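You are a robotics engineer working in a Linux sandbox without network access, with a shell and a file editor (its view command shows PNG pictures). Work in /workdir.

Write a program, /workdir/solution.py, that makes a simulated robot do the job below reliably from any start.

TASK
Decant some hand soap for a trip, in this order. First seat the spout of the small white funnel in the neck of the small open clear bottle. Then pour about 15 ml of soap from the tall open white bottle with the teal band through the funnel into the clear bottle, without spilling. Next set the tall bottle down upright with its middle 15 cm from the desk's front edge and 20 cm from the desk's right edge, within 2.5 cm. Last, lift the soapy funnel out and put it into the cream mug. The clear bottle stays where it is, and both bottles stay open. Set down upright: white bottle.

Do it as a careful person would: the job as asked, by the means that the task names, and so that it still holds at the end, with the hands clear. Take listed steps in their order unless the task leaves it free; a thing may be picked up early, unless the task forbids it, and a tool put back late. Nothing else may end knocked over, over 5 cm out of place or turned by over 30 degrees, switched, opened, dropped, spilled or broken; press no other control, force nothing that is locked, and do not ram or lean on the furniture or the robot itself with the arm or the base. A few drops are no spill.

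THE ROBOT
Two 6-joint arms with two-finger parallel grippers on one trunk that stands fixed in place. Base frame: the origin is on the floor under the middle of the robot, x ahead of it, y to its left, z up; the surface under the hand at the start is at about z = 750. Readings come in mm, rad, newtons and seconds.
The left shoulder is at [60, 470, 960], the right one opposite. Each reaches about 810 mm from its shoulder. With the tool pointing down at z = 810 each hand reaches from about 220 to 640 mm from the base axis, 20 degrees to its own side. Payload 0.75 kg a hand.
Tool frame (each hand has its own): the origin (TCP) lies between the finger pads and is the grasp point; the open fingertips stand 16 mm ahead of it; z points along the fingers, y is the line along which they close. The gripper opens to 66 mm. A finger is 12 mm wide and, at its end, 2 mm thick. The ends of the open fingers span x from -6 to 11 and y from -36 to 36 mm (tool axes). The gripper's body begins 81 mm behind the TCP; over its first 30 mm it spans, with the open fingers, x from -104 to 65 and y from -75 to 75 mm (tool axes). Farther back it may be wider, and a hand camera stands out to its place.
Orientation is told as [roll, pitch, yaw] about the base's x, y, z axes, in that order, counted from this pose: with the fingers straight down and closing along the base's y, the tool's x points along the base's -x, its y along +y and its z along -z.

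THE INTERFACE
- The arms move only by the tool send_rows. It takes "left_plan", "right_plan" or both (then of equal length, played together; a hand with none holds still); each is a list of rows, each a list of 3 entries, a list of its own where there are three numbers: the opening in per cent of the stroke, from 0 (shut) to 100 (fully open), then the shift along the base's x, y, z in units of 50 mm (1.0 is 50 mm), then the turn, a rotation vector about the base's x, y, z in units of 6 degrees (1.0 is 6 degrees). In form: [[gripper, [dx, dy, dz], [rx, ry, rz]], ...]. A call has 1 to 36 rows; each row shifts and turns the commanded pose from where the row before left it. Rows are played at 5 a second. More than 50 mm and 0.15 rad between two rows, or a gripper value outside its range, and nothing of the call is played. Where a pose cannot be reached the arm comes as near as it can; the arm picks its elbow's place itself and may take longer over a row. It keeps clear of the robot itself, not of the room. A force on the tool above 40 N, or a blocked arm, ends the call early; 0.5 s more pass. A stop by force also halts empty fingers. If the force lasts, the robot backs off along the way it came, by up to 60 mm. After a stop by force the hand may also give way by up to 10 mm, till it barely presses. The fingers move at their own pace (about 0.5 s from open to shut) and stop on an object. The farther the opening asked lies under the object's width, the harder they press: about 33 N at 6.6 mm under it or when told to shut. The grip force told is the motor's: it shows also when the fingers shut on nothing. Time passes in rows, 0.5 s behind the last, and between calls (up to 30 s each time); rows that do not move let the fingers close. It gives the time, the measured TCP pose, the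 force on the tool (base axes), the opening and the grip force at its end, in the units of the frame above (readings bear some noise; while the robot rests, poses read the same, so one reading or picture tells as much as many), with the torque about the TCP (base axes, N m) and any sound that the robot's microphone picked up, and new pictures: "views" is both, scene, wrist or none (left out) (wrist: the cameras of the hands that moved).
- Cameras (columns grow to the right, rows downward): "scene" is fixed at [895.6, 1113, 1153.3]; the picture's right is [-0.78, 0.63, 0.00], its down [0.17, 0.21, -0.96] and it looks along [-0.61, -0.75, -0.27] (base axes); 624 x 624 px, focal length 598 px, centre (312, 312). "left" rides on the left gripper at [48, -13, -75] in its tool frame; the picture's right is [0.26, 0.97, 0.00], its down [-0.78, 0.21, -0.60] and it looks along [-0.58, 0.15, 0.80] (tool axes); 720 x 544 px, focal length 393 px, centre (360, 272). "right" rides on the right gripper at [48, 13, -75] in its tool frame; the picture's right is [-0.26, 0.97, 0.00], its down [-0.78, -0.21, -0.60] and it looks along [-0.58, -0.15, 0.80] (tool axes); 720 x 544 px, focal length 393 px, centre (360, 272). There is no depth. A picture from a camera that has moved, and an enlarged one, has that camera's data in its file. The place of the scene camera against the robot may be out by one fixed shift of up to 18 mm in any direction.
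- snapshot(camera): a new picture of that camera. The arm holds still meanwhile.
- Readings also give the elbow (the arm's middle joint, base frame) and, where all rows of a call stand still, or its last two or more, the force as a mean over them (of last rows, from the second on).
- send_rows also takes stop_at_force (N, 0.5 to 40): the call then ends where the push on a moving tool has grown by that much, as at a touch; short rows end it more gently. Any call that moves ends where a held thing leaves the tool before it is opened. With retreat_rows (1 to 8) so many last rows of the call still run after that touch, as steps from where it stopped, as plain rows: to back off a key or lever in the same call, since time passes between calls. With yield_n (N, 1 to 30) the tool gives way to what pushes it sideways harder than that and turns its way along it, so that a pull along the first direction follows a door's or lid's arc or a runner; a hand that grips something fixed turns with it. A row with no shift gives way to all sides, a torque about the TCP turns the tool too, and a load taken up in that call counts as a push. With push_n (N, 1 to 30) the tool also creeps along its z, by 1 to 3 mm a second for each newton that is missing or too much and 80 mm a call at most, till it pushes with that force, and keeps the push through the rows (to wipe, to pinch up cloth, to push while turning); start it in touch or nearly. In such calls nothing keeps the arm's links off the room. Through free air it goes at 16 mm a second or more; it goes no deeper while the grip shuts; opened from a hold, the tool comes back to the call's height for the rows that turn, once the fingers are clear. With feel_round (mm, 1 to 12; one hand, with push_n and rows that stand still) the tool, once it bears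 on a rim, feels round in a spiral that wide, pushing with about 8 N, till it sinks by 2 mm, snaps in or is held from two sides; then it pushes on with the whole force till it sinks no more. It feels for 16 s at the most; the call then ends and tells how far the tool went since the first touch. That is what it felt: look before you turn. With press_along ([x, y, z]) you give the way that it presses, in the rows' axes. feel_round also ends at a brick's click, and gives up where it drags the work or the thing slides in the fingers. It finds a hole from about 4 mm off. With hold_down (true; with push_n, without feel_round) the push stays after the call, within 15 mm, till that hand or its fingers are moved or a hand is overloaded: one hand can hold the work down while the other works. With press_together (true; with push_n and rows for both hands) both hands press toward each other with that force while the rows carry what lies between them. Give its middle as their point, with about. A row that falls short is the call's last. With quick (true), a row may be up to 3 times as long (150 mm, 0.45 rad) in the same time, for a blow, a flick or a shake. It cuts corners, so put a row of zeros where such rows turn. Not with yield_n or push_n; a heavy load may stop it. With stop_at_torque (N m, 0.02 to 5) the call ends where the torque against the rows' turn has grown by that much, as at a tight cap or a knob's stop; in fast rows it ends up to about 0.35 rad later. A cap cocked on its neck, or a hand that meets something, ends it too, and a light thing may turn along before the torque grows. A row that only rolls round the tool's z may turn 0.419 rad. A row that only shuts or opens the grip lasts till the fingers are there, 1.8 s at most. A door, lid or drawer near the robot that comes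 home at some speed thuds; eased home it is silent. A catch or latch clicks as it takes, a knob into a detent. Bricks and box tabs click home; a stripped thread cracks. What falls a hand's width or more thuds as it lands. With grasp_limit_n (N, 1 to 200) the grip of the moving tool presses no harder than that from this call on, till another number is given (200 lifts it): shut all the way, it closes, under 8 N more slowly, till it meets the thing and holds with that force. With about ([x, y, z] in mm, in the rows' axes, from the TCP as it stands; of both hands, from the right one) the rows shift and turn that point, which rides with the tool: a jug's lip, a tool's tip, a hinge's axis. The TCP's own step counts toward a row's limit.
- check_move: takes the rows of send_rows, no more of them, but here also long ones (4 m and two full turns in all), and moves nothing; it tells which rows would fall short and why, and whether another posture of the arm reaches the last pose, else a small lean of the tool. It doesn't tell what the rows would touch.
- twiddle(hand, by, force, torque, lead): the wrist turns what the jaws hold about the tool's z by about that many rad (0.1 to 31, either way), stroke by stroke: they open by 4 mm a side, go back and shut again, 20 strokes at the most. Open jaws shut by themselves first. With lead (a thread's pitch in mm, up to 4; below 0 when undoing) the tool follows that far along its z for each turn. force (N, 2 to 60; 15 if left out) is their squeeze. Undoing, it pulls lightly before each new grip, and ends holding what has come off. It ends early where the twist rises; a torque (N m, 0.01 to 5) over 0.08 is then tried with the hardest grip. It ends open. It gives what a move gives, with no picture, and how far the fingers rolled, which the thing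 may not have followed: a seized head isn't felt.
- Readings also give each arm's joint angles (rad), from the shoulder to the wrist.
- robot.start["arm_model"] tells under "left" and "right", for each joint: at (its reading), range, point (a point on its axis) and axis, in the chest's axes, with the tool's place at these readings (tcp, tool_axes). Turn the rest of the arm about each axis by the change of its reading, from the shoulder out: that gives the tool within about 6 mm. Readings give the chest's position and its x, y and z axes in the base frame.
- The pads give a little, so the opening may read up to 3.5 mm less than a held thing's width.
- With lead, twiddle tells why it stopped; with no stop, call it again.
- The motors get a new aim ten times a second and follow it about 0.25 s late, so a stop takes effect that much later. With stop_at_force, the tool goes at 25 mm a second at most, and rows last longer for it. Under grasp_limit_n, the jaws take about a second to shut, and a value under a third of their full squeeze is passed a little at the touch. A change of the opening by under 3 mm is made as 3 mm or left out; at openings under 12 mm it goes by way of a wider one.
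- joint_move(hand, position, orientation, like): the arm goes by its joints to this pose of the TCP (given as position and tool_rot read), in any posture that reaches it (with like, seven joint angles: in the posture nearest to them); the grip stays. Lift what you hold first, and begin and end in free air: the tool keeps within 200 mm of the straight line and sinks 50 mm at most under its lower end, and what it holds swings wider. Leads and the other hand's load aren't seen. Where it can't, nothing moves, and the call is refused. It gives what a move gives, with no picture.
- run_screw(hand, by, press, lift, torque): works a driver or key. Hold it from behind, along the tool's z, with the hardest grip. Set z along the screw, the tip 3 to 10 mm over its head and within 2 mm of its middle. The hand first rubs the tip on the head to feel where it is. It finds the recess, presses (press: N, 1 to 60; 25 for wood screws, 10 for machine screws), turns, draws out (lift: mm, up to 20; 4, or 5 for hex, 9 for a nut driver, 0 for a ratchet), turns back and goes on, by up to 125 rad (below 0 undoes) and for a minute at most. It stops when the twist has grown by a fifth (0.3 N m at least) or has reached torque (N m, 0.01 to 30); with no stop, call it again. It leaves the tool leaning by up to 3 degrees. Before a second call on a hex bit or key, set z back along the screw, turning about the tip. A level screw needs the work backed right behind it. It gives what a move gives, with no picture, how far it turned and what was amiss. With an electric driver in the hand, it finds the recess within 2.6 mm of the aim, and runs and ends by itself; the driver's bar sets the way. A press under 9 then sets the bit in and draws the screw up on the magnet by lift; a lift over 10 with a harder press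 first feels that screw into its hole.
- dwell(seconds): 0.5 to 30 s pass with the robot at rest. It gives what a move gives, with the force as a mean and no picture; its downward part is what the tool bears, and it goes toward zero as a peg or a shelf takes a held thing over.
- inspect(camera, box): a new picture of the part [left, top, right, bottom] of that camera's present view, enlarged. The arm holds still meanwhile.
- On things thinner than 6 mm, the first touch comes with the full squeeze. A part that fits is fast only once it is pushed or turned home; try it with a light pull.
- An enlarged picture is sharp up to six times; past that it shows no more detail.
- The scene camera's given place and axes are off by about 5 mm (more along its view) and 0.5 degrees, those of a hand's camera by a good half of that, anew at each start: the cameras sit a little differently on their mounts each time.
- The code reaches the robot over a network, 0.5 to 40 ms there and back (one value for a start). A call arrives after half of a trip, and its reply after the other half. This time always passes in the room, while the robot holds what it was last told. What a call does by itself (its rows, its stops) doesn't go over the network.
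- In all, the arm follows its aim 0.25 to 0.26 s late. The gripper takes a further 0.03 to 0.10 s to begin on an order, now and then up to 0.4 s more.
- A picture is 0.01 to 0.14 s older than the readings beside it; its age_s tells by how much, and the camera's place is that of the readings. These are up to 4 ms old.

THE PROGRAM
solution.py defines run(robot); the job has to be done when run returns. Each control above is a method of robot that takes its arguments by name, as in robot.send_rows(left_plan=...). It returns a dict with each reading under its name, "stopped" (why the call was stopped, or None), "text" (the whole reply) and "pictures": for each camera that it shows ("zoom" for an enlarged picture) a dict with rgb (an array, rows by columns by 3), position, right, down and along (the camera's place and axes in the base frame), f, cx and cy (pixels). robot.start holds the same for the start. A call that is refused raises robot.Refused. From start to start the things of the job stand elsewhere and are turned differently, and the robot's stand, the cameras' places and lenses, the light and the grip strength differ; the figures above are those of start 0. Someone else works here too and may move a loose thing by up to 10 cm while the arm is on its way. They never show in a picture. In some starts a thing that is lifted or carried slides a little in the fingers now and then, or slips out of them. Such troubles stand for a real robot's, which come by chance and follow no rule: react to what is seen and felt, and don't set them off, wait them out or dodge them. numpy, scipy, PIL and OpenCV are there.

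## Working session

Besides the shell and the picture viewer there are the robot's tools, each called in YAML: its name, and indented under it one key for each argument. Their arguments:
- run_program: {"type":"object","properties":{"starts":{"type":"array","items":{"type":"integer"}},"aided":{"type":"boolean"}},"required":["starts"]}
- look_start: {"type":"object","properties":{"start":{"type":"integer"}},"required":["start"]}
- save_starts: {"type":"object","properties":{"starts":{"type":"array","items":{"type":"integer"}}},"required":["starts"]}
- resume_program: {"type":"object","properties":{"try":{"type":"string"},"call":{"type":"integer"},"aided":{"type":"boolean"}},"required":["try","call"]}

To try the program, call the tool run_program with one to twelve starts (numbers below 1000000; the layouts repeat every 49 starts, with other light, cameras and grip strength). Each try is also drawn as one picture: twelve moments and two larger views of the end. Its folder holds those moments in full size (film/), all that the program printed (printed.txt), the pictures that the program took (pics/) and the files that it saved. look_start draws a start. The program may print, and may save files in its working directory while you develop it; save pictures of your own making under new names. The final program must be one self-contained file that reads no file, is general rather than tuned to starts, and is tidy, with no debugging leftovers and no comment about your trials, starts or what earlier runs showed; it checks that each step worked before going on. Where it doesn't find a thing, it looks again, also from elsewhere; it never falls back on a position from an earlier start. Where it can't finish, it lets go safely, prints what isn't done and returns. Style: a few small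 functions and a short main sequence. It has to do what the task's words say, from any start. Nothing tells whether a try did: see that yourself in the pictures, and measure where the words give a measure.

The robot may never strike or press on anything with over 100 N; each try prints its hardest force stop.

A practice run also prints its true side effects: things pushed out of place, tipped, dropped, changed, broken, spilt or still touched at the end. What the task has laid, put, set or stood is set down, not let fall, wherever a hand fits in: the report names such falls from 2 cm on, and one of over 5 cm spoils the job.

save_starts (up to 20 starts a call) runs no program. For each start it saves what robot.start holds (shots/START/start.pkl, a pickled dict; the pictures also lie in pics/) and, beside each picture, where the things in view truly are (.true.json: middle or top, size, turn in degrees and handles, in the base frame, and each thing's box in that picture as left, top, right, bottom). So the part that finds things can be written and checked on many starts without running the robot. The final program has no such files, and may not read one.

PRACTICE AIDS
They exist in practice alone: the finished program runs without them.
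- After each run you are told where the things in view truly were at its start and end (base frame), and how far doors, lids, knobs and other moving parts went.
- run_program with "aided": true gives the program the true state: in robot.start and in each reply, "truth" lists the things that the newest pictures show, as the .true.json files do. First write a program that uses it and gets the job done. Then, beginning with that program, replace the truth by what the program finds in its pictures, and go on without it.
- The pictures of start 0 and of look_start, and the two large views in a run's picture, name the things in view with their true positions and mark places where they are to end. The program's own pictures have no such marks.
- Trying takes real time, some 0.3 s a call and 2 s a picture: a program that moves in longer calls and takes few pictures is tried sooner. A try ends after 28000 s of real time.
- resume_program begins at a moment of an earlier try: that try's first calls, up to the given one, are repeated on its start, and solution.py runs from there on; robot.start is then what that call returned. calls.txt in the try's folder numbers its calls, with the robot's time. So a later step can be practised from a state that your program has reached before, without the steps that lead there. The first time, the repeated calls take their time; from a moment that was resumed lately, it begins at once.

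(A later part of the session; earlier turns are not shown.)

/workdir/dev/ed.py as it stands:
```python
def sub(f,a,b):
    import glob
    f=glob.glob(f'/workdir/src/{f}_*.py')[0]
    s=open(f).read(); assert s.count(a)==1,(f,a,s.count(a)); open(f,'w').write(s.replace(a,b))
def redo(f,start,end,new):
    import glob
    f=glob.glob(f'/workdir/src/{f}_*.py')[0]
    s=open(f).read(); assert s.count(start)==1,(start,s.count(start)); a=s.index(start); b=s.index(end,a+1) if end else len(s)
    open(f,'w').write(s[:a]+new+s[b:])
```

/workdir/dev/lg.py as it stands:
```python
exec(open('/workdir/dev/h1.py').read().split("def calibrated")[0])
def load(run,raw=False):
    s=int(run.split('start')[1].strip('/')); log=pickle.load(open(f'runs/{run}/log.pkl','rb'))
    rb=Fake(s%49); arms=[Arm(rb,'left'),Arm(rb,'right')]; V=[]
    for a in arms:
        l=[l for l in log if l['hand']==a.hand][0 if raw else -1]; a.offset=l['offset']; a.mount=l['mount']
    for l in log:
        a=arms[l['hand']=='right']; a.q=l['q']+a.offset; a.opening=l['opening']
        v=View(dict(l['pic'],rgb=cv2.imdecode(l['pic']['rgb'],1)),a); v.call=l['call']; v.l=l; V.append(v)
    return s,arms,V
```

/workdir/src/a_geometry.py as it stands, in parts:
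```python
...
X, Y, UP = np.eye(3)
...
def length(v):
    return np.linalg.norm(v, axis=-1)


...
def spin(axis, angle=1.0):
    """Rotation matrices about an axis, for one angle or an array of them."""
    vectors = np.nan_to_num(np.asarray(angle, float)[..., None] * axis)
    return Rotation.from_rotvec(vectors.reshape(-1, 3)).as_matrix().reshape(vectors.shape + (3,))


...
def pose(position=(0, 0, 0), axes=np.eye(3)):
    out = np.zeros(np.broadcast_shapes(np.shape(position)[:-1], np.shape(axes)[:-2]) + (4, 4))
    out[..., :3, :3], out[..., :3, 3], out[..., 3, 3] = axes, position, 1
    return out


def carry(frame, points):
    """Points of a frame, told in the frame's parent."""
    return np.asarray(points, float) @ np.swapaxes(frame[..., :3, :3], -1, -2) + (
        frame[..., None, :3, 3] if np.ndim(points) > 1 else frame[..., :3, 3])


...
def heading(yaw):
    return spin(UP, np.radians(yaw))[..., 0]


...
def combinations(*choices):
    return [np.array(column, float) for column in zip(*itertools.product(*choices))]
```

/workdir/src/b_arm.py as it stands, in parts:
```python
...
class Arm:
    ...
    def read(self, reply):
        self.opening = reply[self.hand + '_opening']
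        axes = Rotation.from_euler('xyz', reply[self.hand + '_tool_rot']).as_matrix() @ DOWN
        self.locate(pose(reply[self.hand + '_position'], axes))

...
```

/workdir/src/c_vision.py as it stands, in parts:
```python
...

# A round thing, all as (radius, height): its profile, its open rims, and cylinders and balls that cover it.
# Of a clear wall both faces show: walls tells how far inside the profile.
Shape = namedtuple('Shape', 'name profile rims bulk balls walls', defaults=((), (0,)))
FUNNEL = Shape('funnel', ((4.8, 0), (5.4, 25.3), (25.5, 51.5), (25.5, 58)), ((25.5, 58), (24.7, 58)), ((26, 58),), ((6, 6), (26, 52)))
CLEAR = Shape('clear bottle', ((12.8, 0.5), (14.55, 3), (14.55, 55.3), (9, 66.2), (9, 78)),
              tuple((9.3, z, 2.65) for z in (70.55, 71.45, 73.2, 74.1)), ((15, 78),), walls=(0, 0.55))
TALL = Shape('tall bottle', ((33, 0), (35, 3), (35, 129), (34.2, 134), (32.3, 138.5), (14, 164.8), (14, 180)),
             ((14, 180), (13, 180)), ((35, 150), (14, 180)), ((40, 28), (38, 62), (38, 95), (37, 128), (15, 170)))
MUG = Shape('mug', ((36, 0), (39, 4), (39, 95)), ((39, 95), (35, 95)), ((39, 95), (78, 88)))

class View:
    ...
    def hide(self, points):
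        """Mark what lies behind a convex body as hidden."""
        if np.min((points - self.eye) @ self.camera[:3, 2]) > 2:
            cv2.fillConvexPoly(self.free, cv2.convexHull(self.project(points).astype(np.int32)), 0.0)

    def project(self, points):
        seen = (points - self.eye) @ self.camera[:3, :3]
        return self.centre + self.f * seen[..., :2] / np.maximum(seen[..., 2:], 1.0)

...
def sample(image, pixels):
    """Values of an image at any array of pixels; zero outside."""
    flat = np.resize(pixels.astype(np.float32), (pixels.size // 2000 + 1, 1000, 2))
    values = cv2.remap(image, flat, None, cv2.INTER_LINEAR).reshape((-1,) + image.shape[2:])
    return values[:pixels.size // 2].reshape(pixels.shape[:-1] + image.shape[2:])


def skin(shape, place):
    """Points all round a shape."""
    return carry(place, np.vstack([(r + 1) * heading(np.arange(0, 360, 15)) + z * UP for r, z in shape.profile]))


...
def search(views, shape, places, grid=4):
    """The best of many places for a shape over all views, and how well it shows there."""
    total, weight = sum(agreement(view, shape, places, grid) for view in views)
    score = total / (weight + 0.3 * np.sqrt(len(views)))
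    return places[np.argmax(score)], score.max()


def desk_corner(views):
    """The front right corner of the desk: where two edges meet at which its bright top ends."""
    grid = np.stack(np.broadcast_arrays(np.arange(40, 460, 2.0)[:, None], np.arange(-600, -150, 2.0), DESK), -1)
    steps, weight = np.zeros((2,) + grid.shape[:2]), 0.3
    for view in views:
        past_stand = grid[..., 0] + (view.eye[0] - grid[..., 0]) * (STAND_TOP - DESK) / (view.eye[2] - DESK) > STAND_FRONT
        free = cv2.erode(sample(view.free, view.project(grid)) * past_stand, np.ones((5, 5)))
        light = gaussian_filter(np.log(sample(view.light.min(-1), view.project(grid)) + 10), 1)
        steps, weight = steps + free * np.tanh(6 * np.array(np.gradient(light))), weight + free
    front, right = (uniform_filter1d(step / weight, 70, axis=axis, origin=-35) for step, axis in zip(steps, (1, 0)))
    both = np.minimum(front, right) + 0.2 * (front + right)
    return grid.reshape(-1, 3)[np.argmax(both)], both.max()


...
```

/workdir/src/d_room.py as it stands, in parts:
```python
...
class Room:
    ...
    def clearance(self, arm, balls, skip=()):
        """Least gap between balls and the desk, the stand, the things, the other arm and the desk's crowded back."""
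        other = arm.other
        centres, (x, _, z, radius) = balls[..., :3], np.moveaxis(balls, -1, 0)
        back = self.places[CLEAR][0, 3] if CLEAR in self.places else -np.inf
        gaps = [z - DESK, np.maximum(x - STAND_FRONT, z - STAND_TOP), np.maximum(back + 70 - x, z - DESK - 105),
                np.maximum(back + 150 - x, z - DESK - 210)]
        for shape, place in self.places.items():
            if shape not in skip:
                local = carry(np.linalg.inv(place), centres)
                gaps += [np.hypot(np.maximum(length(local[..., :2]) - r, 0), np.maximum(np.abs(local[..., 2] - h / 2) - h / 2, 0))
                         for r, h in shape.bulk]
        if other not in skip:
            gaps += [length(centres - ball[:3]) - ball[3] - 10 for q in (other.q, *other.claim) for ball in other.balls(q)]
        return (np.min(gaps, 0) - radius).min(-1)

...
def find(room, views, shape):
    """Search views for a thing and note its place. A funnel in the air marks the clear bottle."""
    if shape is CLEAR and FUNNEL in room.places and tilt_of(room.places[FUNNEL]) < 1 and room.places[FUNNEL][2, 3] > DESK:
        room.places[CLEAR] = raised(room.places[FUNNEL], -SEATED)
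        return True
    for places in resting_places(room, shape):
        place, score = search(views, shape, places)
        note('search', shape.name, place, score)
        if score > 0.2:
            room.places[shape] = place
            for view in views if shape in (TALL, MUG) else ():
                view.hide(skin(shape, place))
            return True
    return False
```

View /workdir/dev/m.png

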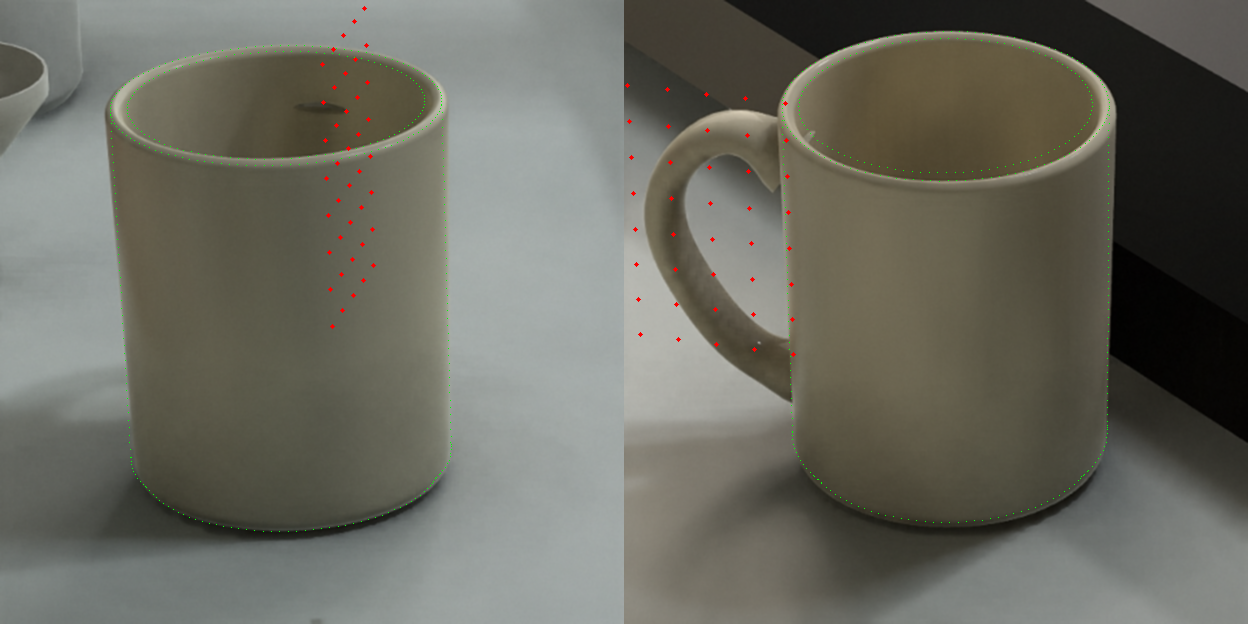

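```bash
cd /workdir; PYTHONPATH=$PYTHONPATH:dev python3 - <<'E'
from ed import *
sub('c',"def desk_corner(views):",'''def turn_to_handle(views, place):
    """Turn the mug's place so that its x axis points along the handle, which has the mug's colour."""
    turned, score = place @ pose(axes=spin(UP, np.radians(np.arange(0, 360, 4)))), 0
    for view in views:
        def colour(points):
            return np.diff(np.log(sample(view.light, view.project(points)) + 10))
        own = np.median(colour(carry(place, [(0, 0, z) for z in range(20, 100, 5)])), 0)
        alike = np.exp(-(length(colour(carry(turned, HANDLE)) - own) / 0.06) ** 2)
        score += np.sum((alike - 0.3) * sample(view.free, view.project(carry(turned, HANDLE))), 1)
    return turned[np.argmax(gaussian_filter1d(score, 1, mode='wrap'))]


def desk_corner(views):''')
sub('c',"((39, 95), (78, 88)))","((39, 95, 0), (10, 86, 50), (12, 84, 66)))\nHANDLE = [(55, 0, 80), (65, 0, 74), (70, 0, 66), (72, 0, 58), (69, 0, 44), (60, 0, 28)]")
sub('c',"((26, 58),), ((6, 6)","((26, 58, 0),), ((6, 6)")
sub('c',"((15, 78),), walls","((15, 78, 0),), walls")
sub('c',"((35, 150), (14, 180))","((35, 150, 0), (14, 180, 0))")
sub('c',"its open rims, and cylinders and balls that cover it.","its open rims, and cylinders (with their x) and balls that cover it.")
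sub('d',"""np.maximum(length(local[..., :2]) - r, 0), np.maximum(np.abs(local[..., 2] - h / 2) - h / 2, 0))
                         for r, h in shape.bulk]""","""np.maximum(length(local[..., :2] - [out, 0]) - r, 0),
                                  np.maximum(np.abs(local[..., 2] - h / 2) - h / 2, 0)) for r, h, out in shape.bulk]""")
sub('d',"""            room.places[shape] = place
            for view in views if shape in (TALL, MUG) else ():
                view.hide(skin(shape, place))
""","""            for view in views if shape in (TALL, MUG) else ():
                view.hide(skin(shape, place))
            room.places[shape] = turn_to_handle(views, place) if shape is MUG else place
""")
E
cat > dev/x.py <<'E'
exec(open('/workdir/dev/lg.py').read())
import json
for d in sorted(glob.glob('runs/02[5-7]*')+glob.glob('runs/039*')):
    run=d[5:]; s=int(run.split('start')[1])
    try: s,arms,V=load(run)
    except Exception as e: print(run,e); continue
    V=V[:12]
    t=[t for f in glob.glob(f'shots/{s}/pics/*.true.json') for t in json.load(open(f))['things'] if t['name']=='mug'][0]
    c=np.array(t['centre'][:2]+[750.])-19*heading(t['yaw'])
    x,y=combinations(range(-40,41,4),range(-40,41,4)); P,sc=search(V,MUG,pose(c+np.c_[x,y,0*x]))
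    for v in V: v.hide(skin(MUG,P))
    Q=turn_to_handle(V,P); print(run,P[:2,3]-c[:2],round(sc,2),t['yaw'],np.degrees(np.arctan2(Q[1,0],Q[0,0])).round())
E
python3 dev/x.py
```

```text
025_start0 'offset'
025_start12 'offset'
025_start15 'offset'
025_start21 'offset'
025_start27 'offset'
025_start3 'offset'
025_start39 'offset'
025_start9 'offset'
026_start12 [0. 0.] 0.48 -52.0 -80.0
026_start21 [-4. -4.] 0.22 -90.0 -56.0
026_start3 [4. 0.] 0.37 -112.0 -108.0
027_start20 [4. 0.] 0.41 78.0 -100.0
027_start3 [0. 0.] 0.44 -112.0 -96.0
039_start12 [0. 0.] 0.41 -52.0 -88.0
039_start3 [0. 0.] 0.44 -112.0 -100.0
```

```bash
cd /workdir; ls; ls dev; wc -l src/*.py; cat src/a_geometry.py src/b_arm.py
```

```text
dev
notes.txt
pics
runs
shots
solution.py
src
start0
b_arm_twobend.py
bench.pkl
bench.py
bench0.py
bench2.py
bench3.py
core0.py
debug.py
dump.txt
e1.py
e10.py
e11.py
e12.py
e13.py
e14.py
e2.py
e3.py
e4.py
e5.py
e6.py
e7.py
e8.py
e9.py
ed.py
f1.py
f2.py
fake.py
g1.py
g2.py
g3.py
ga.py
geo.py
h1.py
h2.py
h3.py
j1.py
k1.py
kin.py
last.sh
lg.py
m.png
m2.png
mk.sh
mont.py
motion.py
n.sh
ov.py
p1.py
p10.py
p11.py
p12.py
p13.py
p14.py
p15.py
p16.py
p17.py
p18.py
p19.py
p2.py
p20.py
p21.py
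p22.py
p23.py
p3.py
p4.py
p5.py
p6.py
p7.py
p8.py
p9.py
pf.py
pf2.py
pf3.py
pf4.py
pf5.py
pl.py
plot.py
q1.py
q2.py
q3.py
rs.sh
sim.py
sim2.py
t1.py
t10.py
t2.py
t3.py
t4.py
t5.py
t6.py
t7.py
t8.py
t9.py
table.py
vA.py
vision.py
x.py
   92 src/a_geometry.py
  160 src/b_arm.py
  276 src/c_vision.py
  178 src/d_room.py
  323 src/e_steps.py
   41 src/f_main.py
 1070 total
"""Decant hand soap: seat the funnel, pour 15 ml, set the tall bottle down, put the funnel into the mug.

Lengths are in mm, poses are 4 x 4 matrices in the base frame. All places come from the hand cameras.
"""
import itertools
from collections import namedtuple
from contextlib import suppress

import cv2
import numpy as np
from scipy.ndimage import (gaussian_filter, gaussian_filter1d, map_coordinates, maximum_filter1d, minimum_filter1d,
                           uniform_filter1d)
from scipy.optimize import least_squares, lsq_linear
from scipy.spatial.transform import Rotation

DESK = 750.0
STAND_FRONT, STAND_TOP = 165.0, 833.0  # the plate that the arms stand on
X, Y, UP = np.eye(3)
DOWN = np.diag([-1.0, 1.0, -1.0])


class Trouble(Exception):
    """A step did not work."""


# ---------------------------------------------------------------- geometry

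def length(v):
    return np.linalg.norm(v, axis=-1)


def unit(v):
    return v / length(v)[..., None]


def spin(axis, angle=1.0):
    """Rotation matrices about an axis, for one angle or an array of them."""
    vectors = np.nan_to_num(np.asarray(angle, float)[..., None] * axis)
    return Rotation.from_rotvec(vectors.reshape(-1, 3)).as_matrix().reshape(vectors.shape + (3,))


def turn_between(a, b):
    return Rotation.from_matrix(b[:3, :3] @ a[:3, :3].T).as_rotvec()


def pose(position=(0, 0, 0), axes=np.eye(3)):
    out = np.zeros(np.broadcast_shapes(np.shape(position)[:-1], np.shape(axes)[:-2]) + (4, 4))
    out[..., :3, :3], out[..., :3, 3], out[..., 3, 3] = axes, position, 1
    return out


def carry(frame, points):
    """Points of a frame, told in the frame's parent."""
    return np.asarray(points, float) @ np.swapaxes(frame[..., :3, :3], -1, -2) + (
        frame[..., None, :3, 3] if np.ndim(points) > 1 else frame[..., :3, 3])


def raised(frame, height):
    return pose(np.multiply.outer(height, UP)) @ frame


def backed(frame, distance):
    return frame @ pose(np.multiply.outer(distance, -UP))


def heading(yaw):
    return spin(UP, np.radians(yaw))[..., 0]


def tool(yaw, lean):
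    """Tool axes leaning from straight down toward a heading (degrees), with the camera underneath."""
    return spin(UP, np.radians(yaw)) @ spin(-Y, np.radians(lean)) @ DOWN


def tilt_of(frame):
    return np.degrees(np.arctan2(length(frame[..., :2, 2]), frame[..., 2, 2]))


def levelled(frame, position):
    """A frame put upright at a position by the least turn."""
    return pose(position, spin(unit(np.cross(frame[:3, 2], UP) + 1e-12), np.radians(tilt_of(frame))) @ frame[:3, :3])


def between(a, b, steps):
    share = np.arange(1, steps + 1) / steps
    return pose(a[:3, 3] + np.outer(share, b[:3, 3] - a[:3, 3]), spin(turn_between(a, b), share) @ a[:3, :3])


def combinations(*choices):
    return [np.array(column, float) for column in zip(*itertools.product(*choices))]


# ---------------------------------------------------------------- arms

JOINTS = [0, 1, 3, 4, 5, 6]
UPPER_ARM, FOREARM, HAND = np.array([59.5, 0.0, 300.0]), 300.0, 199.7
PLAY = np.array([1.5, 21.0, 6.0, 1.0, 1.5, 1.0]) / 1000  # how far an aim must lead each joint to overcome friction
LOOSE = PLAY > 0.003
OPEN = 66.0
FINGER_BALLS = np.array([(4, 2, 10, 7), (3, 5, -6, 11), (1, 10, -26, 18), (0, 16, -54, 27)], float)
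BODY_BALLS = np.array([(0, 50, -95, 30), (0, -50, -95, 30), (0, 0, -100, 38), (50, 0, -85, 24), (-82, 0, -118, 32),
                       (-45, 0, -140, 28), (0, 0, -150, 42), (0, 0, -200, 42)], float)


def both_fingers(parts, opening):
    """Rows (x, y from the inner face, z, ...) of one finger, for both fingers in the tool frame."""
    one = parts + np.eye(parts.shape[1])[1] * opening / 2
    return np.vstack([one, one * (1 - 2 * np.eye(parts.shape[1])[1])])


class Arm:
    """Kinematics and motion of one arm. Angles and poses are the real ones: the readings plus the joints' offsets."""

    def __init__(self, robot, hand):
        self.robot, self.hand, self.other = robot, hand, None
        self.side = 1 if hand == 'left' else -1
        model = robot.start['arm_model'][hand]
        self.shoulder = np.add(model['point'][1], robot.start['chest position'])
        self.limits = np.array(model['range'])[JOINTS]
        self.signs = np.array([-self.side, 1, 1, -self.side, 1, -self.side])
        self.offset, self.grip, self.claim = np.zeros(6), 100.0, ()  # claim: postures that the other arm has to leave free
        self.holds, self.held, self.width = None, None, 0  # what is in the fingers, its pose in the tool frame, the grip's width
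        self.read(robot.start)
        self.mount = self.told_mount = np.linalg.inv(self.pose) @ picture_pose(robot.start['pictures'][hand])
        self.aim, self.arrived, self.slack = self.q, self.q, np.zeros(6)

    def links(self, q):
        """Elbow, wrist and the tool's pose for joint angles."""
        a = np.moveaxis(q * self.signs, -1, 0)
        upper = spin(UP, a[0]) @ spin(Y, a[1])
        fore = upper @ spin(Y, a[2])
        axes = fore @ spin(UP, a[3]) @ spin(Y, a[4]) @ spin(UP, a[5])
        elbow = self.shoulder + upper @ UPPER_ARM
        wrist = elbow + FOREARM * fore[..., 2]
        return elbow, wrist, pose(wrist + HAND * axes[..., 2], axes)

    def joints(self, frame):
        """Joint angles for tool poses, with the wrist always bent the same way; NaN out of reach."""
        x, y, z = np.moveaxis(frame[..., :3, 3] - HAND * frame[..., :3, 2] - self.shoulder, -1, 0)
        upper, crook = length(UPPER_ARM), np.arctan2(UPPER_ARM[0], UPPER_ARM[2])
        cosine = (x * x + y * y + z * z - upper ** 2 - FOREARM ** 2) / (2 * upper * FOREARM)
        fold = np.arccos(np.where(np.abs(cosine) < 1, cosine, np.nan))
        base = np.arctan2(y, x)
        lift = np.arctan2(np.hypot(x, y), z) - np.arctan2(FOREARM * np.sin(fold), upper + FOREARM * np.cos(fold))
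        m = spin(-Y, lift + fold) @ spin(-UP, base) @ frame[..., :3, :3]
        return np.stack([base, lift - crook, fold + crook, np.arctan2(m[..., 1, 2], m[..., 0, 2]),
                         np.arccos(np.clip(m[..., 2, 2], -1, 1)), np.arctan2(m[..., 2, 1], -m[..., 2, 0])], -1) * self.signs

    def ease(self, q):
        """How far (rad) postures are from joint limits, a stretched elbow, a straight wrist and self-contact."""
        q = q - self.offset
        limit = np.minimum(q - self.limits[:, 0], self.limits[:, 1] - q).min(-1) - 0.06
        others = (q[..., 2] - 0.72, q[..., 4] - 0.22, 1.45 + q[..., 4] * np.cos(q[..., 5]))
        return np.nan_to_num(np.min([limit, *others], 0), nan=-1.0)

    def balls(self, q):
        """Balls (x, y, z, radius) that cover the fingers, the hand, the forearm and what is held."""
        elbow, wrist, frame = self.links(np.nan_to_num(q))
        hand = np.vstack([both_fingers(FINGER_BALLS, self.opening), BODY_BALLS])
        if self.holds:
            hand = np.vstack([hand, *(np.r_[carry(self.held, z * UP), r] for r, z in self.holds.balls)])
        fore = wrist[..., None, :] + (elbow - wrist)[..., None, :] * np.array([[0.2], [0.45], [0.7], [1.0]])
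        centres = np.concatenate([carry(frame, hand[:, :3]), fore], -2)
        return np.concatenate([centres, np.broadcast_to(np.r_[hand[:, 3], [40] * 4][:, None], centres[..., :1].shape)], -1)

    def read(self, reply):
        self.opening = reply[self.hand + '_opening']
        axes = Rotation.from_euler('xyz', reply[self.hand + '_tool_rot']).as_matrix() @ DOWN
        self.locate(pose(reply[self.hand + '_position'], axes))

    def locate(self, told):
        self.q = self.joints(told) + self.offset
        self.pose = self.links(self.q)[2]

    def play(self, aims, rest=0, **options):
        """Send joint aims as rows."""
        rows, frames = [], self.links(np.array([self.aim, *aims]) - self.offset)[2]
        for a, b in zip(frames, frames[1:]):
            shift, turn = b[:3, 3] - a[:3, 3], turn_between(a, b)
            n = int(max(length(shift) / 49, length(turn) / 0.148)) + 1
            rows += [[self.grip, (shift / 50 / n).tolist(), (np.degrees(turn) / 6 / n).tolist()]] * n
        rows += [[self.grip, [0, 0, 0], [0, 0, 0]]] * rest
        for i in range(0, len(rows), 36):
            reply = self.robot.send_rows(**{self.hand + '_plan': rows[i:i + 36]}, **options)
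            self.read(reply)
            self.other.read(reply)
            slipped = self.holds and self.opening < self.width - 6
            if reply['stopped'] or slipped:
                self.aim, self.arrived, self.slack = self.q, self.q, np.zeros(6)
                self.holds = None if slipped else self.holds
                raise Trouble(reply['stopped'] or 'what was held slipped out')
        self.aim = aims[-1] if len(aims) else self.aim

    def follow(self, path, rest=0):
        """Go through joint postures, leading each joint by its play. At rest, the joints creep and use some of it up."""
        self.slack = np.clip(self.slack - (self.q - self.arrived) * LOOSE, -PLAY, PLAY)
        sag, aims = self.aim - self.q - self.slack, []
        for q, step in zip(path, np.diff([self.q, *path], axis=0)):
            self.slack = np.clip(self.slack + PLAY * step / 0.0006, -PLAY, PLAY)
            aims.append(q + sag + self.slack)
        self.play(aims, rest)
        self.arrived = self.q

    def settle(self):
        """Take the lead off the joints, so that they creep no more."""
        lead, self.slack = self.slack, np.zeros(6)
        self.play([self.aim - lead], 3)
        self.arrived = self.q

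    def trace(self, frames, rest=0):
        """Go through tool poses, one per row."""
        path = self.joints(frames)
        if self.ease(path).min() < -0.15 or np.abs(np.diff([self.q, *path], axis=0)).max() > 0.6:
            raise Trouble(f'the {self.hand} arm cannot follow its path')
        self.follow(path, rest)

    def move(self, goal, step=25.0, within=None):
        """Go straight to a pose at so many mm a row, then correct till it is within so many mm."""
        span = max(length(goal[:3, 3] - self.pose[:3, 3]), 300 * length(turn_between(self.pose, goal)))
        self.trace(between(self.pose, goal, int(span / step) + 1))
        for _ in range(6 if within else 0):
            if max(length(goal[:3, 3] - self.pose[:3, 3]), 70 * length(turn_between(self.pose, goal))) < within:
                break
            self.trace(goal[None])

    def nudge(self, point, shift):
        """Shift a point of the tool a little: by the wrist, with the shoulder going one way only and the elbow still."""
        frames = self.links(self.q + np.eye(6) / 1000)[2] @ np.linalg.inv(self.pose)
        slopes = np.c_[carry(frames, point) - point, Rotation.from_matrix(frames[:, :3, :3]).as_rotvec()].T * 1000
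        weight, up = np.array([1, 1, 0.2, 10, 10, 10]), float(shift[2] > 0)
        bounds = [-1, -up, 0, -1, -1, -1], [1, 1 - up, 1e-9, 1, 1, 1]
        step = lsq_linear(slopes * weight[:, None], np.r_[shift, 0, 0, 0] * weight, bounds).x
        self.follow(self.q + np.outer([0.5, 1], step), 1)

    def dip(self, point, depth):
        """Lower a point of the tool a little by the shoulder alone, so that nothing goes sideways if it is stopped."""
        self.follow(self.q + np.outer([0.5, 1], np.eye(6)[1] * depth / length((point - self.shoulder)[:2])), 1)

    def glide(self, way):
        """Go through a few joint postures, straight in joint space."""
        self.follow(np.vstack([np.linspace(a, b, int((np.abs(b - a) * [14, 14, 12, 8, 9, 8]).max()) + 2)[1:]
                               for a, b in zip(way, way[1:])]))

    def set_opening(self, mm, squeeze=200):
        self.grip = float(np.clip(mm / OPEN * 100, 0, 100))
        self.play([], 1, grasp_limit_n=squeeze)
        self.play([], 3)

    def calibrate(self, offset, mount):
        self.offset, self.mount = offset, mount
        self.q, self.aim, self.arrived = self.q + offset, self.aim + offset, self.arrived + offset
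        self.pose = self.links(self.q)[2]
```

```bash
cd /workdir; cat src/c_vision.py
```

```text
# ---------------------------------------------------------------- seeing

# A round thing, all as (radius, height): its profile, its open rims, and cylinders (with their x) and balls that cover it.
# Of a clear wall both faces show: walls tells how far inside the profile.
Shape = namedtuple('Shape', 'name profile rims bulk balls walls', defaults=((), (0,)))
FUNNEL = Shape('funnel', ((4.8, 0), (5.4, 25.3), (25.5, 51.5), (25.5, 58)), ((25.5, 58), (24.7, 58)), ((26, 58, 0),), ((6, 6), (26, 52)))
CLEAR = Shape('clear bottle', ((12.8, 0.5), (14.55, 3), (14.55, 55.3), (9, 66.2), (9, 78)),
              tuple((9.3, z, 2.65) for z in (70.55, 71.45, 73.2, 74.1)), ((15, 78, 0),), walls=(0, 0.55))
TALL = Shape('tall bottle', ((33, 0), (35, 3), (35, 129), (34.2, 134), (32.3, 138.5), (14, 164.8), (14, 180)),
             ((14, 180), (13, 180)), ((35, 150, 0), (14, 180, 0)), ((40, 28), (38, 62), (38, 95), (37, 128), (15, 170)))
MUG = Shape('mug', ((36, 0), (39, 4), (39, 95)), ((39, 95), (35, 95)), ((39, 95, 0), (10, 86, 50), (12, 84, 66)))
HANDLE = [(55, 0, 80), (65, 0, 74), (70, 0, 66), (72, 0, 58), (69, 0, 44), (60, 0, 28)]


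class View:
    """A picture of a hand camera; free marks the part that the fingers do not hide."""

    def __init__(self, picture, arm):
        self.arm, self.q, self.opening = arm, arm.q - arm.offset, arm.opening
        self.f, self.centre = picture['f'], np.array([picture['cx'], picture['cy']]) - 0.5
        self.light = cv2.GaussianBlur(picture['rgb'].astype(np.float32), (0, 0), 0.7)
        self.place()

    def place(self, shift=(0, 0, 0)):
        """Take the camera's pose from the arm's present calibration."""
        self.tool = pose(shift) @ self.arm.links(self.q + self.arm.offset)[2]
        self.camera = self.tool @ self.arm.mount
        self.eye, self.free = self.camera[:3, 3], np.ones(self.light.shape[:2], np.float32)
        for finger in both_fingers(finger_edges([-1, 75]).reshape(-1, 3), self.opening).reshape(2, -1, 3):
            self.hide(carry(self.tool, finger))

    def hide(self, points):
        """Mark what lies behind a convex body as hidden."""
        if np.min((points - self.eye) @ self.camera[:3, 2]) > 2:
            cv2.fillConvexPoly(self.free, cv2.convexHull(self.project(points).astype(np.int32)), 0.0)

    def project(self, points):
        seen = (points - self.eye) @ self.camera[:3, :3]
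        return self.centre + self.f * seen[..., :2] / np.maximum(seen[..., 2:], 1.0)

    def rays(self, pixels):
        """Directions to pixels, in the camera's frame."""
        return unit(np.c_[(pixels - self.centre) / self.f, np.ones(len(pixels))])


def finger_edges(back):
    """The four long edges of a finger so far behind its tip, with y counted from the tip's inner face."""
    tip = np.array([(9.0, 1.1, 16), (9.0, 0, 16), (-0.9, 0, 16), (-0.9, 1.1, 16)])
    return tip + np.multiply.outer(back, [(0.2, 0.44, -1), (0.2, 0.09, -1), (-0.34, 0.09, -1), (-0.34, 0.44, -1)])


def sample(image, pixels):
    """Values of an image at any array of pixels; zero outside."""
    flat = np.resize(pixels.astype(np.float32), (pixels.size // 2000 + 1, 1000, 2))
    values = cv2.remap(image, flat, None, cv2.INTER_LINEAR).reshape((-1,) + image.shape[2:])
    return values[:pixels.size // 2].reshape(pixels.shape[:-1] + image.shape[2:])


def skin(shape, place):
    """Points all round a shape."""
    return carry(place, np.vstack([(r + 1) * heading(np.arange(0, 360, 15)) + z * UP for r, z in shape.profile]))


def picture_pose(picture):
    return pose(picture['position'], Rotation.from_matrix(np.transpose([picture[k] for k in ('right', 'down', 'along')])).as_matrix())


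def outline(shape, eye, step):
    """Points and tangents of the edges of a shape that show from an eye, in the shape's frame."""
    def circle(r, z, pitch=0):
        turn = np.linspace(0, 1, max(12, int(2 * np.pi * r / step)), endpoint=False)
        return r * heading(360 * turn) + np.outer(z + pitch * turn, UP), heading(360 * turn + 90)
    above = eye[2] > shape.profile[-1][1]
    parts = [circle(r, z) for r, z in shape.profile[:-1 if above else None]]
    for (r0, z0), (r1, z1) in zip(shape.profile, shape.profile[1:]):
        cosine = (r0 + (r0 - r1) / (z1 - z0) * (z0 - eye[2])) / (length(eye[:2]) + 1e-6)
        for side in (-1, 1) if abs(cosine) < 1 else ():
            out = heading(np.degrees(np.arctan2(eye[1], eye[0]) + side * np.arccos(cosine)))
            edge = (r1 - r0) * out + (z1 - z0) * UP
            n = int(length(edge) / step) + 1
            parts.append((r0 * out + z0 * UP + np.outer((np.arange(n) + 0.5) / n, edge), np.tile(unit(edge), (n, 1))))
    points, tangents = map(np.vstack, zip(*parts))
    reach = np.geomspace(0.6, 200, 30)
    line = points[:, None] + unit(eye - points)[:, None] * np.r_[-reach, reach][:, None]
    radii, heights = np.transpose(shape.profile)
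    shows = np.all(length(line[..., :2]) > np.interp(line[..., 2], heights, radii, left=0, right=0) - 0.15, 1)
    faces = [((points - wall * unit(points * [1, 1, 0]))[shows], tangents[shows]) for wall in shape.walls]
    return map(np.vstack, zip(*faces, *(circle(*rim) for rim in shape.rims if above)))


def edge_scan(view, shape, place, reach):
    """Edge strength along the normals of an outline in half pixels, and how the outline moves with the place."""
    height = shape.profile[-1][1]
    scale = view.f / length(view.eye - carry(place, UP * height / 2))
    local, tangents = outline(shape, carry(np.linalg.inv(place), view.eye), max(height / 60, 3 / scale))
    pixels = view.project(carry(place, local))
    along = unit(view.project(carry(place, local + 0.1 * tangents)) - pixels + 1e-9)
    normal = along[:, ::-1] * [1, -1]
    shift = np.stack([np.sum((view.project(carry(place, local + e)) - pixels) * normal, 1) * 20 for e in np.eye(3) / 10], 1)
    tilt = np.cross(local - height * UP, shift)[:, :2]
    half = int(reach * scale) + 8
    scan = pixels[:, None] + normal[:, None] * np.arange(-half, half + 0.1, 0.5)[:, None]
    light = np.mean([sample(view.light, scan + along[:, None] * s) for s in range(-2, 3)], 0)
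    slope = np.sqrt(np.mean(np.gradient(light, 0.5, axis=1) ** 2, -1))
    seen = minimum_filter1d(sample(view.free, scan), 9) > 0.99
    edge = slope ** 2 / (slope ** 2 + 4) * (slope / (maximum_filter1d(slope, 7) + 1e-6)) ** 2
    parts = np.where(seen, edge - 0.7 * uniform_filter1d(edge, 25), 0.1), slope * seen, np.c_[shift, tilt]
    return [part[seen.mean(1) > 0.3] for part in parts]


def best_step(scans, sigma, share, done):
    """The change of place that lays the outlines on most edges, by a shrinking random search."""
    rng, moves = np.random.default_rng(0), np.vstack([scan[2] for scan in scans])
    tries = rng.normal(size=(2500, 5)) * sigma * share
    for blur in np.geomspace(max(share * np.sqrt(np.mean((moves * sigma) ** 2) / 20), 1.5), 1.0, 6):
        score = -0.5 * np.sum(((tries + done) / sigma) ** 2, 1) / blur
        for edge, _, move in scans:
            columns = np.clip(tries @ move.T + edge.shape[1] / 2, 0, edge.shape[1] - 1).astype(int)
            score += gaussian_filter1d(edge, blur)[np.arange(len(edge)), columns].sum(1)
        elite = tries[np.argsort(-score)[:60]]
        cover = np.linalg.inv(moves.T @ moves / len(moves) / blur ** 2 + np.diag(4 / (share * sigma) ** 2))
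        tries = np.vstack([elite, np.repeat(elite, 25, 0) + rng.normal(size=(1500, 5)) @ np.linalg.cholesky(cover).T])
    return elite[0]


def last_step(scans, sigma, done):
    """The change of place that brings the outlines nearest to the edges beside them, by least squares."""
    slope = np.vstack([s[:, s.shape[1] // 2 - 4:s.shape[1] // 2 + 5] for _, s, _ in scans])
    moves, peak = np.vstack([scan[2] for scan in scans]), 1 + np.argmax(slope[:, 1:-1], 1)
    a, b, c = (slope[np.arange(len(peak)), peak + i] for i in (-1, 0, 1))
    miss = peak - 4 + np.clip((c - a) / (2 * (2 * b - a - c) + 1e-6), -0.5, 0.5)
    trust, step = (b >= np.maximum(a, c)) * (a * c > 0) * b ** 2 / (b ** 2 + 4) / 4, np.zeros(5)
    for _ in range(3):
        weighted = moves.T * trust / (1 + ((miss - moves @ step) / 1.5) ** 2)
        step = np.linalg.solve(weighted @ moves + np.diag(sigma ** -2), weighted @ miss - done / sigma ** 2)
    return step


def fit(views, shape, place, spread, lean=0.02):
    """The place of a shape near a guess (spread in mm, lean in rad), and how well its edges show there (0 to 1)."""
    sigma, done = np.r_[np.broadcast_to(spread, 3), lean, lean] + 1e-6, np.zeros(5)
    top = pose(UP * shape.profile[-1][1])
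    for share in (1.0, 0.6, 0.25, 0, 0):
        scans = [edge_scan(view, shape, place, 2.5 * share * sigma[:3].max()) for view in views]
        if sum(len(scan[0]) for scan in scans) < 10:
            return place, 0.0
        step = best_step(scans, sigma, share, done) if share else last_step(scans, sigma, done)
        done, place = done + step, place @ top @ pose(step[:3], spin(np.r_[step[3:], 0])) @ np.linalg.inv(top)
    seen = np.concatenate([slope[:, 16] > 0 for _, slope, _ in scans])
    edges = np.concatenate([edge[:, 15:18].max(1) for edge, _, _ in scans])
    return place, edges[seen].sum() / max(seen.sum(), 70)


def edge_directions(view, blur):
    """Edge strength with its direction as a doubled angle, so that edges add up whichever side is the bright one."""
    slope = (cv2.Sobel(view.light, cv2.CV_32F, 1, 0) + 1j * cv2.Sobel(view.light, cv2.CV_32F, 0, 1)) / 8
    square = np.mean(slope ** 2, -1) * cv2.erode(view.free, np.ones((7, 7)))
    square /= gaussian_filter(np.abs(square), 2.5) + 1.5
    return gaussian_filter(square, blur) - 0.6 * gaussian_filter(square, 3 * blur)


def agreement(view, shape, places, grid):
    """For many places at once: how well the outline of a shape lies along edges, and how much of it is in view."""
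    middle = UP * shape.profile[-1][1] / 2
    eyes = np.einsum('nji,nj->ni', places[:, :3, :3], view.eye - places[:, :3, 3]) - middle
    facing = places @ pose(axes=spin(UP, np.arctan2(eyes[:, 1], eyes[:, 0])))
    kinds = np.rint(12 * np.arccos(unit(eyes)[:, 2])) + 100 * np.rint(3 * np.log(length(eyes)))
    shown = sample(view.free, view.project(carry(places, middle))) > 0
    field = edge_directions(view, max(1.2, 0.45 * grid * view.f / np.median(length(eyes))))
    field, result = np.dstack([field.real, field.imag, view.free]).astype(np.float32), np.zeros((2, len(places)))
    for kind in np.unique(kinds[shown]):
        which = np.flatnonzero(shown & (kinds == kind))
        eye = np.mean([length(eyes[which, :2]), 0 * which, eyes[which, 2]], 1) + middle
        points, tangents = outline(shape, eye, middle[2] / 5)
        pixels = view.project(carry(facing[which], points))
        u, v = np.moveaxis(unit(view.project(carry(facing[which], points + 0.1 * tangents)) - pixels + 1e-9), -1, 0)
        real, imaginary, free = np.moveaxis(sample(field, pixels), -1, 0)
        result[:, which] = np.mean([real * (v * v - u * u) - imaginary * 2 * u * v, free], -1)
    return result


def search(views, shape, places, grid=4):
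    """The best of many places for a shape over all views, and how well it shows there."""
    total, weight = sum(agreement(view, shape, places, grid) for view in views)
    score = total / (weight + 0.3 * np.sqrt(len(views)))
    return places[np.argmax(score)], score.max()


def turn_to_handle(views, place):
    """Turn the mug's place so that its x axis points along the handle, which has the mug's colour."""
    turned, score = place @ pose(axes=spin(UP, np.radians(np.arange(0, 360, 4)))), 0
    for view in views:
        def colour(points):
            return np.diff(np.log(sample(view.light, view.project(points)) + 10))
        own = np.median(colour(carry(place, [(0, 0, z) for z in range(20, 100, 5)])), 0)
        alike = np.exp(-(length(colour(carry(turned, HANDLE)) - own) / 0.06) ** 2)
        score += np.sum((alike - 0.3) * sample(view.free, view.project(carry(turned, HANDLE))), 1)
    return turned[np.argmax(gaussian_filter1d(score, 1, mode='wrap'))]


def desk_corner(views):
    """The front right corner of the desk: where two edges meet at which its bright top ends."""
    grid = np.stack(np.broadcast_arrays(np.arange(40, 460, 2.0)[:, None], np.arange(-600, -150, 2.0), DESK), -1)
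    steps, weight = np.zeros((2,) + grid.shape[:2]), 0.3
    for view in views:
        past_stand = grid[..., 0] + (view.eye[0] - grid[..., 0]) * (STAND_TOP - DESK) / (view.eye[2] - DESK) > STAND_FRONT
        free = cv2.erode(sample(view.free, view.project(grid)) * past_stand, np.ones((5, 5)))
        light = gaussian_filter(np.log(sample(view.light.min(-1), view.project(grid)) + 10), 1)
        steps, weight = steps + free * np.tanh(6 * np.array(np.gradient(light))), weight + free
    front, right = (uniform_filter1d(step / weight, 70, axis=axis, origin=-35) for step, axis in zip(steps, (1, 0)))
    both = np.minimum(front, right) + 0.2 * (front + right)
    return grid.reshape(-1, 3)[np.argmax(both)], both.max()


# ---------------------------------------------------------------- calibration

def camera_shift(views):
    """How far a camera sits off its nominal mount, from the outline of the dark fingers in front of it."""
    bright = np.max([view.light.max(-1) / np.percentile(view.light.max(-1), 90) for view in views], 0)
    dark, view = (bright < 0.45).astype(np.uint8), views[0]
    depth = cv2.distanceTransform(dark, cv2.DIST_L2, 5) - cv2.distanceTransform(1 - dark, cv2.DIST_L2, 5)
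    edges, tip = finger_edges(np.linspace(2, 30, 10)), finger_edges(0)
    points = both_fingers(np.vstack([edges[:, 0], edges[:, 2], np.linspace(tip[1], tip[2], 10)[1:-1]]), view.opening)

    def misfit(shift):
        pixels = view.project(carry(view.tool, points - shift))
        return np.r_[map_coordinates(depth, pixels.T[::-1], order=1, mode='nearest'), shift / 3]
    starts = np.transpose(combinations(*[np.arange(-9, 10, 3)] * 3))
    return least_squares(misfit, min(starts, key=lambda shift: np.abs(misfit(shift)).sum()), loss='soft_l1').x


def matches(views):
    """Features that two views share: the numbers of the views and the rays to them in each camera's frame."""
    sift, features, rows = cv2.SIFT_create(1500, contrastThreshold=0.02), [], []
    for view in views:
        grey = cv2.normalize(view.light.mean(-1), None, 0, 255, cv2.NORM_MINMAX, cv2.CV_8U)
        points, words = sift.detectAndCompute(grey, cv2.erode(view.free, np.ones((25, 25))).astype(np.uint8))
        features.append((view.rays(np.reshape([p.pt for p in points], (-1, 2)) - 0.25), words))
    for (i, (a, words)), (j, (b, others)) in itertools.combinations(enumerate(features), 2):
        if min(len(a), len(b)) > 10:
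            pairs = cv2.BFMatcher().knnMatch(words, others, k=2)
            rows += [(i, j, a[m.queryIdx], b[m.trainIdx]) for m, second in pairs if m.distance < 0.7 * second.distance][:80]
    if len(rows) < 100:
        raise Trouble('the cameras show too little')
    return map(np.array, zip(*rows))


def calibrate(arms, views):
    """Find the joint offsets and camera mounts with which all views agree and the desk has its known height."""
    first, second, a, b = matches(views)
    mounts = {arm: pose(camera_shift([view for view in views if view.arm is arm])) @ arm.mount for arm in arms}
    usual = np.array([0.015, 0.006, 0.006, 0.04, 0.03, 0.045, 0.005, 0.005, 0.005])

    def settings(x):
        return {arm: (p[:6], mounts[arm] @ pose(axes=spin(p[6:]))) for arm, p in zip(arms, x.reshape(-1, 9) * usual)}

    def misfit(x):
        chosen = settings(x)
        cameras = np.array([view.arm.links(view.q + chosen[view.arm][0])[2] @ chosen[view.arm][1] for view in views])
        u, v = (np.einsum('nij,nj->ni', cameras[k, :3, :3], rays) for k, rays in ((first, a), (second, b)))
        base, across = cameras[second, :3, 3] - cameras[first, :3, 3], np.cross(u, v)
        apart = np.sum(base * across, 1) / np.hypot(length(np.cross(base, u)), length(np.cross(base, v)))
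        height = cameras[first, 2, 3] + u[:, 2] * np.sum(np.cross(base, v) * across, 1) / length(across) ** 2
        return np.r_[apart * views[0].f, (height - DESK) * length(across)]
    x = np.zeros(9 * len(arms))
    for tolerance in np.geomspace(40, 1.2, 16):
        miss = misfit(x)
        weight = 0.3 / tolerance / (1 + (miss / tolerance) ** 2)
        slopes = np.array([(misfit(x + e / 1000) - miss) * 1000 * weight for e in np.eye(len(x))])
        x -= np.linalg.solve(slopes @ slopes.T + np.eye(len(x)), slopes @ (miss * weight) + x)
    for arm, setting in settings(x).items():
        arm.calibrate(*setting)
    for view in views:
        view.place()
    return np.median(np.abs(misfit(x)[:len(a)]))
```

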